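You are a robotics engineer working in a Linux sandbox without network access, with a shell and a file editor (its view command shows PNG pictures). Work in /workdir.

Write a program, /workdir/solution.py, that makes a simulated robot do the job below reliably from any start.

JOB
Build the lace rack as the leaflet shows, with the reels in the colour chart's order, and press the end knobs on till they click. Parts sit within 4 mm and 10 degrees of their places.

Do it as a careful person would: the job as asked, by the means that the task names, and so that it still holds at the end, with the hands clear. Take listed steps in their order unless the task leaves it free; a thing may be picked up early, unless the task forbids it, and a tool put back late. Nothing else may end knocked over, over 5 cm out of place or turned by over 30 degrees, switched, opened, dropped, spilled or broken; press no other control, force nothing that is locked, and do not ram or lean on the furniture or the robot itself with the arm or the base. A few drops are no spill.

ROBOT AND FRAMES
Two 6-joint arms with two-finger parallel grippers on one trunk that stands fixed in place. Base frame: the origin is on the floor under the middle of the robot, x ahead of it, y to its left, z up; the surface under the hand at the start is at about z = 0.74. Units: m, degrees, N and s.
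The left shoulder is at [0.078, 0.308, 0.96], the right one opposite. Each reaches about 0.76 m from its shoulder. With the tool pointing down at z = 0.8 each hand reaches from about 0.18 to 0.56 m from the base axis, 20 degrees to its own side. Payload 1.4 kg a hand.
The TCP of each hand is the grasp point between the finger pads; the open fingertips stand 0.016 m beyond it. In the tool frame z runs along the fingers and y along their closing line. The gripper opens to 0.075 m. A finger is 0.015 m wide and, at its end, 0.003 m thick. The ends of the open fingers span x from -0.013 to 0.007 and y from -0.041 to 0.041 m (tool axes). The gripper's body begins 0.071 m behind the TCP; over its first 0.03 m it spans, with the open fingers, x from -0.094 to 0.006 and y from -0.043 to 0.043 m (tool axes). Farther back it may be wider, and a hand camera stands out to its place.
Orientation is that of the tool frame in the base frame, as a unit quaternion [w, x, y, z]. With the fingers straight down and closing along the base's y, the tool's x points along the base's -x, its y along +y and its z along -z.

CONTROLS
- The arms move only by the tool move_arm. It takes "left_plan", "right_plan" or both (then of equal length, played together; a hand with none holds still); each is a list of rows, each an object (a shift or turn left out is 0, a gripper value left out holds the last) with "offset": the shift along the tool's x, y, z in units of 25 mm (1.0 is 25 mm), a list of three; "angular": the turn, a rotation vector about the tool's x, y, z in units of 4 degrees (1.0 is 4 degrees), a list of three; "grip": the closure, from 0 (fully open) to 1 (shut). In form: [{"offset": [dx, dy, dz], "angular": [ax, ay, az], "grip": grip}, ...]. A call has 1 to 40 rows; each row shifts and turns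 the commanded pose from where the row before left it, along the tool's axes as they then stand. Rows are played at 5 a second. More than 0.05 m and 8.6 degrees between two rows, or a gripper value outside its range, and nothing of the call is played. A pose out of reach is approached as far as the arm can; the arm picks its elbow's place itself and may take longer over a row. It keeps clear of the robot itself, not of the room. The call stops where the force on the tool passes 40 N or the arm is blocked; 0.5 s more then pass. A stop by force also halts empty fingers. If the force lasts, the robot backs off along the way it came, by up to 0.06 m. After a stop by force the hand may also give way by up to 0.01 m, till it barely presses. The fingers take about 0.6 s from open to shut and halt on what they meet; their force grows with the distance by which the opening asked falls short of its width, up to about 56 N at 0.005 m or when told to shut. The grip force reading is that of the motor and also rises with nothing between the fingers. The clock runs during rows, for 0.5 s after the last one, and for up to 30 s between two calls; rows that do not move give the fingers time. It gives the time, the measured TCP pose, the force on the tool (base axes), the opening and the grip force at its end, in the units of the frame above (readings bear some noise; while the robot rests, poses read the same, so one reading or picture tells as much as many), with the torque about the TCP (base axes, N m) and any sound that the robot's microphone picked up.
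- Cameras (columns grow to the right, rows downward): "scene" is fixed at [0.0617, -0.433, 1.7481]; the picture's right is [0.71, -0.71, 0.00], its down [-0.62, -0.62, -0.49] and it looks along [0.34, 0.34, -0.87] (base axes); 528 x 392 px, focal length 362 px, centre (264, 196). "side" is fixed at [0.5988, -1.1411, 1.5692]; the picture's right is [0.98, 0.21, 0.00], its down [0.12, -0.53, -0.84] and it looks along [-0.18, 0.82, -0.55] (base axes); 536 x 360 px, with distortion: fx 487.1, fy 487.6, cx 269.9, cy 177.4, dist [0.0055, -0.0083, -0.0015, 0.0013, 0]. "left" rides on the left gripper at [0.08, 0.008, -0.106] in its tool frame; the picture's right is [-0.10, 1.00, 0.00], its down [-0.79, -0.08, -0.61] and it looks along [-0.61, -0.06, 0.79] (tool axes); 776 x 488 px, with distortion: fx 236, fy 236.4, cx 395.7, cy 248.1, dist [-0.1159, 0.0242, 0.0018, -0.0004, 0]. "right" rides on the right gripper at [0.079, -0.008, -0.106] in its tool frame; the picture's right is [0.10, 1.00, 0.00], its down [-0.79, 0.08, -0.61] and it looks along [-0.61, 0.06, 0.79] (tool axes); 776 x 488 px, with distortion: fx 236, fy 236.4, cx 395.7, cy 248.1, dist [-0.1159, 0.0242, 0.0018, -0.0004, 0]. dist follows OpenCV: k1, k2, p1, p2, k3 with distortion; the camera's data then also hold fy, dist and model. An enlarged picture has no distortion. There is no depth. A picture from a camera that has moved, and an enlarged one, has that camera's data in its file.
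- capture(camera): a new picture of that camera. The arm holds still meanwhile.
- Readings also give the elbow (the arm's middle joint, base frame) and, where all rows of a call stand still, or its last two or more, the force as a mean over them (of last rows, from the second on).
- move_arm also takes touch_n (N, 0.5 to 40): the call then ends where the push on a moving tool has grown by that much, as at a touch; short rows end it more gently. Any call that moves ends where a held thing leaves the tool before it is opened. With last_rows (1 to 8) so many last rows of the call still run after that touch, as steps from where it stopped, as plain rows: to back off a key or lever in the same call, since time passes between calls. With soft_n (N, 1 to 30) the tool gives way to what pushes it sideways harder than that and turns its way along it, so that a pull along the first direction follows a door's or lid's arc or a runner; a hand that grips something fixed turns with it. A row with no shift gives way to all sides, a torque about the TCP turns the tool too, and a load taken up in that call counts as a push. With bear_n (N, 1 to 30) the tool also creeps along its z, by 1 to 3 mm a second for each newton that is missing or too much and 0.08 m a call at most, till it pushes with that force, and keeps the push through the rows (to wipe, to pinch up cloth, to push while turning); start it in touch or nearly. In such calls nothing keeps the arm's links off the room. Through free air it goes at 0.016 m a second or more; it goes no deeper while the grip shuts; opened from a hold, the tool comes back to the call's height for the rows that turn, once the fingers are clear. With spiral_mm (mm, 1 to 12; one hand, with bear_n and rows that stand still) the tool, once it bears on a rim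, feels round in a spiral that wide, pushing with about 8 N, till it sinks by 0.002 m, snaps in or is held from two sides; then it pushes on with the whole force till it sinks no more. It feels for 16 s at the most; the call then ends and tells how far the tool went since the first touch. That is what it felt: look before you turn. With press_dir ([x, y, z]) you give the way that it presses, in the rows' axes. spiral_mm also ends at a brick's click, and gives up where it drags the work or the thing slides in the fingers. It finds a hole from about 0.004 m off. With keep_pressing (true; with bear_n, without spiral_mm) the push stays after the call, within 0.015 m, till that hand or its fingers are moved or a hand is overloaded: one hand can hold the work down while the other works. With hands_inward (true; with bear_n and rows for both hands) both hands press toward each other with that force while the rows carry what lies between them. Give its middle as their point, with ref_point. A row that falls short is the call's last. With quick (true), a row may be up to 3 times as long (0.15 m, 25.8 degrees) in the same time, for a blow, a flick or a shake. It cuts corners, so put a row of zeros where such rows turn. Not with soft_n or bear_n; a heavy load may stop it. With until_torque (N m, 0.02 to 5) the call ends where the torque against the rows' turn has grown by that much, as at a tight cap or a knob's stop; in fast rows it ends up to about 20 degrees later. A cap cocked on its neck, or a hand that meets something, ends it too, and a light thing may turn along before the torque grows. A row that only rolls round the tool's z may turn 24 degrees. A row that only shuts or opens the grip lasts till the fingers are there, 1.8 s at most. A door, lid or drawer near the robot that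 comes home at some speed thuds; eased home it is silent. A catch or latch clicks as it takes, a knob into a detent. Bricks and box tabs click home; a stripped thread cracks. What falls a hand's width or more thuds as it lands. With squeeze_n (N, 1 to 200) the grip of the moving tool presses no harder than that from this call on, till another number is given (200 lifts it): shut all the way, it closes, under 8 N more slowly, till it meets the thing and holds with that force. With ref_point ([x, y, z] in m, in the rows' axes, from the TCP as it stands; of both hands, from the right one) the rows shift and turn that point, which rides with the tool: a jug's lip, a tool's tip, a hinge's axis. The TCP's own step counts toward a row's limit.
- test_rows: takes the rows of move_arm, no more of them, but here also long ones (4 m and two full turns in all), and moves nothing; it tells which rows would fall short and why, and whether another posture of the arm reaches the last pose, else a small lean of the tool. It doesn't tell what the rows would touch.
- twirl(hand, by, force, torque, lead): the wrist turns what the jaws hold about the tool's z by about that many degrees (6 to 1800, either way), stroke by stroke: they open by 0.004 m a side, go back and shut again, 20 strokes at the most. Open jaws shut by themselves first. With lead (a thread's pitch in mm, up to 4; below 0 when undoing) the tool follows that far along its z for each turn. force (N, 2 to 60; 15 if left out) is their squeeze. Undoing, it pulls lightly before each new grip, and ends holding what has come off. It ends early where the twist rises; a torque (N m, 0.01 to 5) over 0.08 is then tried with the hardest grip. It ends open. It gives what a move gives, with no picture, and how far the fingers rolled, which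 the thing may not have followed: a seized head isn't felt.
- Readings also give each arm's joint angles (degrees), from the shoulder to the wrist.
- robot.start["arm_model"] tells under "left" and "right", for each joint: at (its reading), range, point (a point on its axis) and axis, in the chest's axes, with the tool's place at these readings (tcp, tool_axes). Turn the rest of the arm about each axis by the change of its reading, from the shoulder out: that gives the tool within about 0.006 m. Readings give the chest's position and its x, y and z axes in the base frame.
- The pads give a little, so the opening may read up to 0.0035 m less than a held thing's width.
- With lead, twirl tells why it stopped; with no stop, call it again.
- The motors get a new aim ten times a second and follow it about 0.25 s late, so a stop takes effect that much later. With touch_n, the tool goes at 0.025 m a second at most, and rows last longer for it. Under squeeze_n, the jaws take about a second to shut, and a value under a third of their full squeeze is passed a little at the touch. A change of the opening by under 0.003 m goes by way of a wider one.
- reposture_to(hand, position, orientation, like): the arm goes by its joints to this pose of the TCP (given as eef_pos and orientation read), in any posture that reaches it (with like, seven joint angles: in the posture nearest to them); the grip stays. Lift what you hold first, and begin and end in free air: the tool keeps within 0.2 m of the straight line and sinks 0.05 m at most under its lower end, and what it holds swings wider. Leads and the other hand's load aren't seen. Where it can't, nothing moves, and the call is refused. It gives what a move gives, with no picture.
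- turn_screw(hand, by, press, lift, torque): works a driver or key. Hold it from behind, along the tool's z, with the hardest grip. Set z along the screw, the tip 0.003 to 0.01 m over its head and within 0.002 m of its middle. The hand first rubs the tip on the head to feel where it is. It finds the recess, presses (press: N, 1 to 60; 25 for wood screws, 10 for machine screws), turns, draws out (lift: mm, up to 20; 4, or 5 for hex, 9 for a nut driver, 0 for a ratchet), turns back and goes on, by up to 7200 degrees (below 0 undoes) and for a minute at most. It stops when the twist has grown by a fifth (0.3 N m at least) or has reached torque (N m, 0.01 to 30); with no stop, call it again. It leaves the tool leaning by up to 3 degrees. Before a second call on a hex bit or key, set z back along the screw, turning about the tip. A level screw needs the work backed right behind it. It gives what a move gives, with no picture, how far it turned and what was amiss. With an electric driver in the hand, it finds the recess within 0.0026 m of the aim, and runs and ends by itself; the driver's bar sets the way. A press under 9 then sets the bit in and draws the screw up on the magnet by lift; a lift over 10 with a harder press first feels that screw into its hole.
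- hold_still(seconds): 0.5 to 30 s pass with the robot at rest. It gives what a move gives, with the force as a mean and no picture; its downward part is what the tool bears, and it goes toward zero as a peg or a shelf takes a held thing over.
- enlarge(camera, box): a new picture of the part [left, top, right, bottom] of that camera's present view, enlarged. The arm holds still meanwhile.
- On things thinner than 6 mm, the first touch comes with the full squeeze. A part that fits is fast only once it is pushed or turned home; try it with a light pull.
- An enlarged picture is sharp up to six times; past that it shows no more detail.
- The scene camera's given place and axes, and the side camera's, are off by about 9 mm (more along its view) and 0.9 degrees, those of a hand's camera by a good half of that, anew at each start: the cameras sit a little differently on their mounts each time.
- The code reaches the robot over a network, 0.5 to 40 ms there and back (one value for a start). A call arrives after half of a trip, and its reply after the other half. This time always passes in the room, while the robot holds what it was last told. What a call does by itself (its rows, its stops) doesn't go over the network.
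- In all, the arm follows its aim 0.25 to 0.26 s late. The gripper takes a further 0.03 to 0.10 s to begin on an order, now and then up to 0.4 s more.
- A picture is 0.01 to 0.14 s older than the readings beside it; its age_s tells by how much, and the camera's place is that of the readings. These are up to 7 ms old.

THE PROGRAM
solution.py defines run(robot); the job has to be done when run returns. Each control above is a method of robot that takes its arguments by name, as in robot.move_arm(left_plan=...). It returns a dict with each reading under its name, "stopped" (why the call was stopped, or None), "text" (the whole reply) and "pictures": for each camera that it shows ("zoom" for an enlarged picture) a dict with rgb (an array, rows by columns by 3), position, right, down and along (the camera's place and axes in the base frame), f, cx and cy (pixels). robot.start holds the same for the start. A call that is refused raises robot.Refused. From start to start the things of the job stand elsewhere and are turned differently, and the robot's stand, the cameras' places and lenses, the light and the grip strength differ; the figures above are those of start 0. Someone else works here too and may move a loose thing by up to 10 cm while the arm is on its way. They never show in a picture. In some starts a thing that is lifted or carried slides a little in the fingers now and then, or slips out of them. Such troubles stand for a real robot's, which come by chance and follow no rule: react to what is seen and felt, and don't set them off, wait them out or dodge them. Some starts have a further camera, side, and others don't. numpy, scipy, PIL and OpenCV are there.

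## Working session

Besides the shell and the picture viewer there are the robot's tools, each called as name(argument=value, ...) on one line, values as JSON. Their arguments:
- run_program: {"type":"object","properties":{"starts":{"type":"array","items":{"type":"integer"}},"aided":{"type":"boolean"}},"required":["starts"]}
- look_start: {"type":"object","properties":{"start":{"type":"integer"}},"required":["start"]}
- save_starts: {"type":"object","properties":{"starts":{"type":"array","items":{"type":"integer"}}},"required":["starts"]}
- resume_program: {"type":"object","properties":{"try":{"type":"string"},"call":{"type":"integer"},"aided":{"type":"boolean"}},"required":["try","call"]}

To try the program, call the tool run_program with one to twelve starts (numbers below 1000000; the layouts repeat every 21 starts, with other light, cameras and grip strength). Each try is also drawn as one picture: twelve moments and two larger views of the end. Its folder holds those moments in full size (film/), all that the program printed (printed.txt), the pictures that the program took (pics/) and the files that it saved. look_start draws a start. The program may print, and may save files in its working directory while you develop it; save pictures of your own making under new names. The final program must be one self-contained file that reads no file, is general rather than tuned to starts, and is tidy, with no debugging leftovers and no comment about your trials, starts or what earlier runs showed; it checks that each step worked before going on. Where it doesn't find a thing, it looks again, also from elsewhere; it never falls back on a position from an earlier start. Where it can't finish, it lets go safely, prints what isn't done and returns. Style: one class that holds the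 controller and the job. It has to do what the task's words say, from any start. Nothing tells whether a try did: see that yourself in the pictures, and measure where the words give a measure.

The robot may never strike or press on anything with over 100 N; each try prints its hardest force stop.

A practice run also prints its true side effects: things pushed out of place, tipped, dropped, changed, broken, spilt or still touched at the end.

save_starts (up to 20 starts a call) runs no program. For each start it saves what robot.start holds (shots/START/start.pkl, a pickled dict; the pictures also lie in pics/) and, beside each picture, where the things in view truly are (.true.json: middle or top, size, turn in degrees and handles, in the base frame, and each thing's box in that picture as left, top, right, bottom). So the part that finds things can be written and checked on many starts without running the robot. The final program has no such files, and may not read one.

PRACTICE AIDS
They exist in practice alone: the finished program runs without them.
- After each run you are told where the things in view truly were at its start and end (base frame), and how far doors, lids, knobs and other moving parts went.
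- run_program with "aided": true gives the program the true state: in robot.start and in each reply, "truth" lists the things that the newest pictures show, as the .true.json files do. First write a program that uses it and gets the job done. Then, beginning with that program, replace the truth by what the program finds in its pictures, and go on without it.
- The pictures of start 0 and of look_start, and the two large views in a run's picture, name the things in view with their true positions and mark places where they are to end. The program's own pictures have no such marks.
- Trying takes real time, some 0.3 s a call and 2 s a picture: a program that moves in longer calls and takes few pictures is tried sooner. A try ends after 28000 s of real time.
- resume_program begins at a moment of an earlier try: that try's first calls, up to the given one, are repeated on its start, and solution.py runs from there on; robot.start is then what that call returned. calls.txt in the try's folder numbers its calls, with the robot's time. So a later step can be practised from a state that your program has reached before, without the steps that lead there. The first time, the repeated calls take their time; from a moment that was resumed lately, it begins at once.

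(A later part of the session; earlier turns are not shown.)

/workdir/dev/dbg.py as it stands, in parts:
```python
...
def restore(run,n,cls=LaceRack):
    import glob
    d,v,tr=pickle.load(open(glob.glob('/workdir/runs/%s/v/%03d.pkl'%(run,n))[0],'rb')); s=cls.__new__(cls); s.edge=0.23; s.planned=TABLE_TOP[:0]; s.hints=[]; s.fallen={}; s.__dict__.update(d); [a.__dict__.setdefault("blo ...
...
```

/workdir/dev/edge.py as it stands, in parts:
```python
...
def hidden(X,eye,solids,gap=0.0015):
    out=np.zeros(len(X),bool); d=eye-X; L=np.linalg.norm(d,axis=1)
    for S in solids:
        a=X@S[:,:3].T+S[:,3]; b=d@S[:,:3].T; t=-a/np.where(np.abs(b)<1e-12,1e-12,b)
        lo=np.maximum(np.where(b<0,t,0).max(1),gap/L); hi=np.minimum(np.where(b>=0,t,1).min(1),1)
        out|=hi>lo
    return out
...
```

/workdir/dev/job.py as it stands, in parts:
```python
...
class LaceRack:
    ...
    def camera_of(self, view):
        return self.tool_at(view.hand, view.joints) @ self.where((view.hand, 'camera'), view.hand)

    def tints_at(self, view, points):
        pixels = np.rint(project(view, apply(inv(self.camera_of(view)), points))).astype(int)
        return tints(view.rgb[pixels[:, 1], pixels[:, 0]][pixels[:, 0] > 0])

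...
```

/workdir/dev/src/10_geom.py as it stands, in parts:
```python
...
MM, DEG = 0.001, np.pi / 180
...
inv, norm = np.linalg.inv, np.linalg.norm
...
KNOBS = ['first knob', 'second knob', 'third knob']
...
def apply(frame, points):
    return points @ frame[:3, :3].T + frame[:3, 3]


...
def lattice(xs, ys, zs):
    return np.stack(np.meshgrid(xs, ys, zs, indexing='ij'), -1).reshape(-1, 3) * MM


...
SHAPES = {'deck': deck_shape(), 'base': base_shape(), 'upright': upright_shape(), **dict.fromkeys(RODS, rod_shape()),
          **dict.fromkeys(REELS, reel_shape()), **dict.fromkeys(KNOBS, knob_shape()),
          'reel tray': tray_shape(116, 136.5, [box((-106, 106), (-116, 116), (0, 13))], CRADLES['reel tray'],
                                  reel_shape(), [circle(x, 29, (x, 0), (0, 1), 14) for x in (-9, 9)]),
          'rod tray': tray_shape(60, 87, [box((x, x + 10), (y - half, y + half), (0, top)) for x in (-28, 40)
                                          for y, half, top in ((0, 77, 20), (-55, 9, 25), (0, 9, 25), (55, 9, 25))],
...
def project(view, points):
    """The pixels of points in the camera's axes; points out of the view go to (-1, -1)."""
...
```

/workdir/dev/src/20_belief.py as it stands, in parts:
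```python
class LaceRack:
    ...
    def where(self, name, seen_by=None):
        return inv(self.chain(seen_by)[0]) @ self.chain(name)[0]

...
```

```bash
cd /workdir/dev; sed -n 300,680p src/50_job.py
```

```text
                    continue
                force = drag * unit(move) * [1, 1, 0] + 13 * Z
                lever = apply(self.where('base'), -10 * MM * X) - self.where(hand)[:3, 3]
                push = np.r_[force, np.cross(lever, force) + drag * unit(move)[2] * radius * Z]
                self.line(hand, on_table(spot) @ self.where(hand, 'base'), 6 * MM, push)
                drag = np.clip(drag + 120 * left_to(spot) @ unit(move), 1, 15)
                self.note('  dragged', move / MM, left_to(spot) / MM, float(drag), gap(on_table(spot_of(self.where('base'))), self.where('base')), self.robot.last.get(hand + '_force'), self.arms[hand].width, self.arms[hand].joints / DEG)
                if self.arms[hand].width > (width + 4) * MM or self.where('base')[2, 3] > TABLE + 11 * MM:
                    break
            self.line(hand, on_table(spot_of(self.where('base'))) @ self.where(hand, 'base'), 3 * MM, 0)
            self.note('  eased', self.arms[hand].joints / DEG, (inverse(hand, self.arms[hand].command) - self.arms[hand].joints) / DEG)
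        finally:
            self.put('base', None, on_table(spot_of(self.where('base'))), spread((8, 8, 0.5), (0.2, 0.2, 4)))
        self.withdraw(hand, 90 * MM)
        self.check_base(hand)

    def check_base(self, hand):
        self.watch(hand, self.where('base')[:3, 3], -30 * SIDE[hand], 15, 0.36)
        if not self.look(hand, ['base']):
            self.lose('base')
        self.true('base')

    # ------------------------------------------------------------ the steps

    def place_base(self):
        """Brings the base to where both hands can work on it."""
        for _ in range(15):
            if 'base' not in self.known:
                self.search('base')
            way = plan_slide(spot_of(self.where('base')), self.outline(['upright', *CRADLES, *RODS, *REELS]),
                             self.outline(KNOBS), self.edge)
            self.note('WAY', len(way), way[0] * [1000, 1000, 1 / DEG], way[-1] * [1000, 1000, 1 / DEG])
            blocking = next((knob for knob in KNOBS if self.is_in_the_way(knob, way)), None)
            if blocking:
                self.move_knob(blocking, self.where(blocking)[:2, 3], way)
            elif len(way) > 1:
                self.drag_base(way)
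            else:
                return
        raise Trouble('the base does not get to its place')

    def seat_upright(self):
        """Sets the low end's corner into the slot, draws it against the slot's end and lowers the rest."""
        def at(along, height, lean):
            return pose((SLOT, along * MM, WALL + height * MM)) @ spin(X, lean)

        home, both = pose((SLOT, 0, PLATE)), ['base', 'upright']
        self.place_base()
        self.park('right')
        self.pick('left', 'upright')
        self.watch('right', apply(self.where('base'), home[:3, 3] + 20 * MM * Z), 70, 45, 0.36)
        if not self.look('right', ['base']):
            self.lose('base')
        self.bring('left', 'base', at(5, 30, 3))
        for _ in range(4):
            self.check_hold('left')
            for height in (16, 9.5):
                for hand in ('right', 'left'):
                    self.look(hand, both)
                self.line_up('left', 'base', at(5, height, 3), -0.1125 * Y, X, 0.8 * MM if height < 10 else 4 * MM)
            for step in (at(5, -2, 3), at(-6, -2, 3), at(-6, -9, -0.5), at(-2, -24, 0)):
                self.lead_to('left', 'base', step, 5 * MM, 0)
            self.loosen('upright', spread(2, 3), self.where('left'))
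            if self.look('right', both) == both and self.miss('upright', 'base', home)[2] < 5 * MM:
                break
            self.note('MISSED SLOT', gap(home, self.where('upright', 'base')))
            self.lead_to('left', 'base', at(5, 22, 3))
        else:
            raise Trouble('the upright does not go into the slot')
        self.lead_to('left', 'base', home, push=-15 * Z)
        self.line('left', self.where('left'), push=0)
        self.let_go('left', 'base', spread(1, 1))
        self.put('upright', 'base', home, spread(0.4, 0.3))
        self.line('left', pose(80 * MM * Z) @ self.where('left'))
        self.confirm('upright', both)
        self.true('upright')

    def rock_upright(self):
        """Notes that the upright may lean otherwise in its slot than before."""
        self.loosen('upright', spread((0.3, 0.2, 0.1), (0.1, 1, 0.1)))

    def hang_rod(self, level, depth, sag=0):
        """Notes that a rod lies this deep in its hole, where it has some play."""
        hole = pose(HOLES[level])
        self.put(RODS[level], 'upright', hole @ spin(Y, sag) @ pose((depth - BOARD_HALF - ROD_HALF) * X),
                 spread((2.5, 0.3, 0.4), (0.1, 1.5, 1.5)), self.where('upright') @ hole)

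    def hang_reels(self, level, count, short):
        """Notes that so many reels hang on a rod, the last one so many mm short of its place."""
        for i, reel in enumerate(CHART[level][:count]):
            depth = 85 - 18 * i - short * (i == count - 1)
            place = pose((ROD_HALF + REEL_HALF - depth * MM, 0, -1.2 * MM))
            self.put(reel, RODS[level], place, spread((3, 0.7, 0.7), 3))

    def take_head(self, rod, tilt):
        """Grips the head of a rod in the upright from behind, with the fingers clear of the board."""
        corner = 6 * np.cos(tilt * DEG) + 16 * np.sin(tilt * DEG)
        hold = downward(np.array([-51.5 - corner, 0, 4]) * MM, 180, -tilt)
        self.grip('left', 40 * MM)
        turn = self.best_turn('left', rod, [self.where(rod)], hold, 40 * MM, ['upright'])[0]
        grasp, near = turn @ hold, self.where(rod) @ turn @ pose((-12 * MM, 0, 12 * MM)) @ hold
        if norm(gap(self.where('left'), near)[:3]) > 0.1 or abs(self.where('left', rod)[1, 3]) > 20 * MM:
            self.travel('left', self.where(rod) @ pose((-35 * MM, 0, 35 * MM)) @ grasp)
        self.line('left', near)
        self.rock_upright()
        seen = rod in self.look('left', ['upright', rod])
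        if not seen:
            self.note('UNSEEN HEAD', rod)
            cover = self.cover.copy()
            self.loosen(rod, 15 * MM * np.eye(6)[0])
            seen = self.measure(self.close_up('left', [rod], 30), rod, 0.55)
            if not seen:
                self.cover = cover
        self.line('left', self.where(rod) @ grasp, 8 * MM)
        self.settle('left', self.where(rod) @ grasp)
        self.note('head', gap(self.where(rod) @ grasp, self.where('left')))
        if abs(self.grip('left', 0) - 19 * MM) > 4 * MM:
            self.note('BAD WIDTH', self.arms['left'].width)
            if not seen and self.where(rod, 'upright')[0, 3] < 0:
                self.lose(rod)
            raise Trouble('the fingers missed the head of the %s' % rod)

    def steady(self, rod):
        """Has the left hand hold a rod by its head, so that it is not pushed out."""
        if self.steadied != rod:
            if self.steadied:
                self.withdraw('left')
            self.take_head(rod, 55)
            self.steadied = rod

    def start_rod(self, level):
        """Takes a rod by its shaft and starts it in its hole."""
        def at(depth):
            return pose(HOLES[level] + (depth * MM - BOARD_HALF - ROD_HALF) * X) @ turn

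        rod, tip, turn = RODS[level], ROD_HALF * X, np.eye(4)
        self.pick('left', rod)
        turn = self.turn_for('left', 'upright', [at(-40), at(38)])[0]
        self.watch('right', apply(self.where('upright'), HOLES[level] - 0.04 * X), 50, 30, 0.36)
        self.bring('left', 'upright', at(-60))
        for _ in range(4):
            self.check_hold('left')
            self.look('left', ['upright', 'base'])
            self.note('tip', self.miss(rod, 'upright', at(0), tip) / MM)
            self.look('right', ['upright', 'base'])
            self.look('right', [rod])
            self.note('tip', self.miss(rod, 'upright', at(0), tip) / MM)
            self.lead_to('left', 'upright', at(-12))
            self.look('left', ['upright', 'base'])
            self.note('tip', self.miss(rod, 'upright', at(0), tip) / MM)
            self.line_up('left', 'upright', at(-4), tip, Y + Z, 1.2 * MM)
            if all(self.feel_in('left', 'upright', at, depth, tip) for depth in (20, 38)):
                break
            self.note('MISSED HOLE')
            self.lead_to('left', 'upright', at(-12), push=0)
            self.lead_to('left', 'upright', at(-60))
            self.loosen(rod, spread((1.5, 0.5, 2), (0, 2, 0.5)), self.where('left'))
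            self.rock_upright()
        else:
            raise Trouble('the %s does not go into its hole' % rod)
        depth = self.miss(rod, 'upright', at(0))[0]
        self.let_go('left', 'upright', spread(1, 1), 34 * MM)
        self.hang_rod(level, depth, -3)

    def push_home(self, level, ways):
        """Pushes a rod, held by its head, through these depths in mm and home, lets go and looks."""
        def at(depth):
            return pose(HOLES[level] + (depth * MM - BOARD_HALF - ROD_HALF) * X)

        rod = RODS[level]
        hold = self.where('left', rod)
        try:
            for depth, push in [(depth, 0) for depth in ways] + [(115, 1), (114, 2.5), (114, 0)]:
                self.line('left', self.where('upright') @ at(depth) @ hold, 8 * MM, push * self.where('upright')[:3, 0])
                self.note('pushed', depth, gap(at(depth) @ hold, self.where('left', 'upright')), self.robot.last.get('left_force'))
        finally:
            self.hang_rod(level, min((self.where('left', 'upright') @ inv(hold))[0, 3] - at(0)[0, 3], 114 * MM))
        self.withdraw('left')
        self.rock_upright()
        self.look('left', ['upright', rod])
        if self.miss(rod, 'upright', at(114))[0] < -3.2 * MM:
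            raise Trouble('the %s is not home' % rod)
        self.note('home', gap(at(114), self.where(rod, 'upright')))
        self.true(rod)

    def fit_rod(self, level):
        """Starts a rod in its hole, takes it again by its head and pushes it home."""
        rod = RODS[level]
        if not self.sits_on(rod, 'upright'):
            self.start_rod(level)
        self.take_head(rod, 35)
        self.push_home(level, [(self.where(rod, 'upright')[0, 3] + BOARD_HALF + ROD_HALF) / MM + 2, 110])

    def thread_reel(self, level, count):
        """Threads a reel on a rod, as far as the fingers allow; they push the reel before it home."""
        def at(depth):
            return pose((ROD_HALF + REEL_HALF - depth * MM) * X) @ turn

        rod, name, turn, depth = RODS[level], CHART[level][count], np.eye(4), 85 - 18 * count - 8
        self.pick('right', name)
        turn = self.turn_for('right', rod, [at(-25), at(depth)], ['upright', rod, *CHART[level]])[0]
        self.bring('right', rod, at(-25))
        self.steady(rod)
        for _ in range(3):
            self.check_hold('right')
            self.rock_upright()
            self.loosen(rod, spread((1, 0, 0), (0, 1, 0.7)), self.where('upright') @ pose(HOLES[level]))
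            self.look('right', ['upright', rod])
            self.note('bore', self.miss(name, rod, at(0)) / MM)
            self.lead_to('right', rod, at(-12))
            for hand in SIDE:
                self.look(hand, [rod, name])
                self.note('bore', hand, self.miss(name, rod, at(0)) / MM)
            self.line_up('right', rod, at(-4), (0, 0, 0), Y + Z, 1.2 * MM)
            if self.feel_in('right', rod, at, 22):
                break
            self.note('MISSED ROD')
            self.lead_to('right', rod, at(-25), push=0)
        else:
            raise Trouble('the %s reel does not go on its rod' % name)
        self.lead_to('right', rod, at(depth), 8 * MM, 0)
        self.note('by joints', self.miss(name, rod, at(depth)) / MM)
        self.let_go('right', rod, spread(2, 3), 7.5 * MM)
        self.withdraw('right', 35 * MM)
        self.hang_reels(level, count + 1, 8)
        self.rock_upright()
        self.confirm(name, ['upright', *CHART[level][count::-1], rod])
        self.note('  on rod', np.array([self.where(reel, 'upright')[0, 3] for reel in CHART[level][:count + 1]]) / MM, self.where(rod, 'upright')[0, 3] / MM)

    def press_knob(self, level):
        """Starts a knob on a rod and presses it on till it snaps, against the other hand on the rod's head."""
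        def at(depth, up=0):
            return pose((ROD_HALF + KNOB_HALF - depth * MM, 0, up * MM)) @ spin(Z, 180) @ turn

        def squeeze(force, rows):
            self.send(**{hand: self.rows_along(hand, [joints[hand]] * rows, force * SIDE[hand] * along)
                         for hand in SIDE})

        def snapped():
            return max(self.heard.rfind('snap'), self.heard.rfind('click')) > self.heard.rfind('pop')

        rod, name, last, turn = RODS[level], KNOBS[level], CHART[level][-1], np.eye(4)
        if self.steadied:
            self.withdraw('left')
        self.park('left')
        if name not in self.known:
            self.search(name)
        for _ in range(3):
            if self.best_hold('right', name, pressing_holds(self.where(name)))[0] < 0.6:
                self.move_knob(name, apply(self.where('base'), np.array([0.135, -0.08, 0]))[:2])
        self.pick('right', name, pressing_holds(self.where(name)))
        turn = self.turn_for('right', rod, [at(-45, 26), at(-30), at(13)], [rod, last])[0]
        self.bring('right', rod, at(-45, 26))
        self.steady(rod)
        self.arms['right'].way_out = self.tool_for('right', rod, at(-35))
        for attempt in range(4):
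            self.lead_to('right', rod, at(-20, 26))
            self.check_hold('right')
            self.rock_upright()
            self.loosen(rod, spread((1, 0, 0), (0, 1, 0.7)), self.where('upright') @ pose(HOLES[level]))
            self.look('left', ['upright', rod, name, last])
            self.look('right', ['upright', 'base', last, rod])
            self.look('right', [last, rod, name], apply(self.where(rod), hoops([65], 38)))
            self.note('knob', self.miss(name, rod, at(0)) / MM, gap(at(-20, 26), self.where(name, rod)))
            self.lead_to('right', rod, at(-10))
            self.look('right', ['upright', name, last])
            self.note('knob', self.miss(name, rod, at(0)) / MM)
            self.line_up('right', rod, at(-4), KNOB_HALF * X, Y + Z, 1 * MM)
            self.heard = ''
            if attempt:
                self.lead_to('right', rod, at(9), 4 * MM, 0)
                self.circle('right', rod, at(9), (2, 3.5, 5, 6.5))
            self.lead_to('right', rod, at(13), 4 * MM, 0)
            self.note('by joints', self.miss(name, rod, at(0)) / MM)
            joints = {'left': self.arms['left'].joints,
                      'right': self.joints_for('right', self.tool_for('right', rod, at(13)))}
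            along = self.where(rod)[:3, 0]
            for force in (3, 6, 9, 13)[:attempt + 3]:
                if not snapped():
                    squeeze(force, 4)
                    self.note('press', force, self.miss(name, rod, at(0)) / MM, self.where('left', rod)[:3, 3] / MM)
            # A light pull takes a knob off again, so the right hand only slackens where it is.
            joints['right'], self.arms['right'].sense = self.arms['right'].joints, np.zeros(6)
            squeeze(1, 8)
            if snapped():
                break
            self.note('NO SNAP')
            self.lead_to('right', rod, at(-20), 5 * MM, 0)
        else:
            raise Trouble('the %s does not snap on' % name)
        self.let_go('right', rod, spread(2, 2))
        self.put(name, rod, at(10), spread((2, 0.5, 0.5), 1))
        self.hang_reels(level, 4, 0)
        self.withdraw('right', 40 * MM)

    def fit_knob(self, level):
        """Presses a knob on, pushes its rod home again, since that has given way, and looks at the knob."""
        rod, knob = RODS[level], KNOBS[level]
        if not self.sits_on(knob, rod):
            self.press_knob(level)
        self.steady(rod)
        self.push_home(level, [])
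        self.watch('right', apply(self.where(rod), ROD_HALF * X), 30, 15, 0.2)
        self.confirm(knob, ['upright', knob, CHART[level][-1]])
        self.note('knob at', self.where(knob, 'upright')[:3, 3] / MM, self.where(knob, rod)[:3, 3] / MM)

    def straighten(self):
        """Rocks the upright back with a fingertip on its top, so that its foot slides to the slot's front wall.

        With its foot there it stands straight under the weight of the reels.
        """
        def on_top(lean):
            return self.where('base') @ pose((SLOT, 0, PLATE + 10 * MM)) @ spin(Y, lean) @ pose(-10 * MM * Z) @ touch

        self.park('right')
        self.grip('left', 0)
        touches = [downward((8 * MM, 75 * MM, 168 * MM), yaw, tilt) @ pose((-3 * MM, 0, -16 * MM))
                   for yaw in (0, 30, 60, 90) for tilt in (10, 25, 40)]
        touch = max(touches, key=lambda each: self.ease('left', self.where('upright') @ each, self.skin('left'),
                                                        self.obstacles(['upright', *CHART[2]])))
        for attempt in range(4):
            self.watch('left', apply(self.where('upright'), 60 * MM * Z), -30, 20, 0.36)
            self.rock_upright()
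            if len(self.look('left', ['base', 'upright'])) < 2:
                raise Trouble('the rack does not show')
            lean = gap(pose((SLOT, 0, PLATE)), self.where('upright', 'base'))[4] / DEG
            self.note('lean', lean)
            self.true('upright')
            if lean < 1.2 + 0.2 * attempt or attempt == 3:
                return
            self.travel('left', pose(30 * MM * Z) @ on_top(lean))
            self.look('left', ['upright'])
            back, force = -self.where('base')[:3, 0], 11 + 2 * attempt
            for to, push in ((lean, 0), (lean, -force * Z), (-3, force * (0.6 * back - Z))):
                self.line('left', on_top(to), 3 * MM, push)
                self.note('  rocked', to, (self.where('left', 'base') - inv(self.where('base')) @ on_top(to))[:3, 3] / MM, self.robot.last.get('left_force'))
            self.line('left', pose(-5 * MM * back) @ self.where('left'), 2 * MM, -force * Z)
            self.note('  rocked', to, (self.where('left', 'base') - inv(self.where('base')) @ on_top(to))[:3, 3] / MM, self.robot.last.get('left_force'))
            self.line('left', self.where('left'), push=0)
            self.note('  rocked', to, (self.where('left', 'base') - inv(self.where('base')) @ on_top(to))[:3, 3] / MM, self.robot.last.get('left_force'))
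            self.line('left', pose(40 * MM * Z) @ self.where('left'))
            self.put('upright', 'base', pose((SLOT, 0, PLATE)), spread(0.5, (0.2, 1, 0.3)))

    def finish(self):
        """Sets the upright straight and looks at all knobs once more. One that has come off is fitted again first."""
        for level, knob in enumerate(KNOBS):
            if not self.sits_on(knob, RODS[level]):
                self.fit_knob(level)
        self.straighten()
        self.park('left')
        self.watch('right', apply(self.where(RODS[1]), ROD_HALF * X), 50, 20, 0.28)
        for level, knob in enumerate(KNOBS):
            self.confirm(knob, ['upright', knob, CHART[level][-1]])

    def build(self):
        """Does the leaflet's steps in their order, and tries each again where it fails."""
        steps = [('finding the parts', self.survey), ('the upright', self.seat_upright)]
        steps += [('the ' + rod, self.fit_rod, level) for level, rod in enumerate(RODS)]
        steps += [('the %s reel' % reel, self.thread_reel, *divmod(i, 4)) for i, reel in enumerate(REELS)]
        steps += [('the ' + knob, self.fit_knob, level) for level, knob in enumerate(KNOBS)]
        steps += [('the last check', self.finish)]
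        failures = 0
        while steps and failures < 8:
            self.note('STEP', steps[0][0])
            if self.attempt(*steps[0]):
                steps, failures = steps[1:], 0
            else:
                failures += 1
                self.clear_hands()
        self.clear_hands()
        print('Not done: ' + ', '.join(step[0] for step in steps) if steps else 'The lace rack is built.')


def run(robot):
    LaceRack(robot).build()
```

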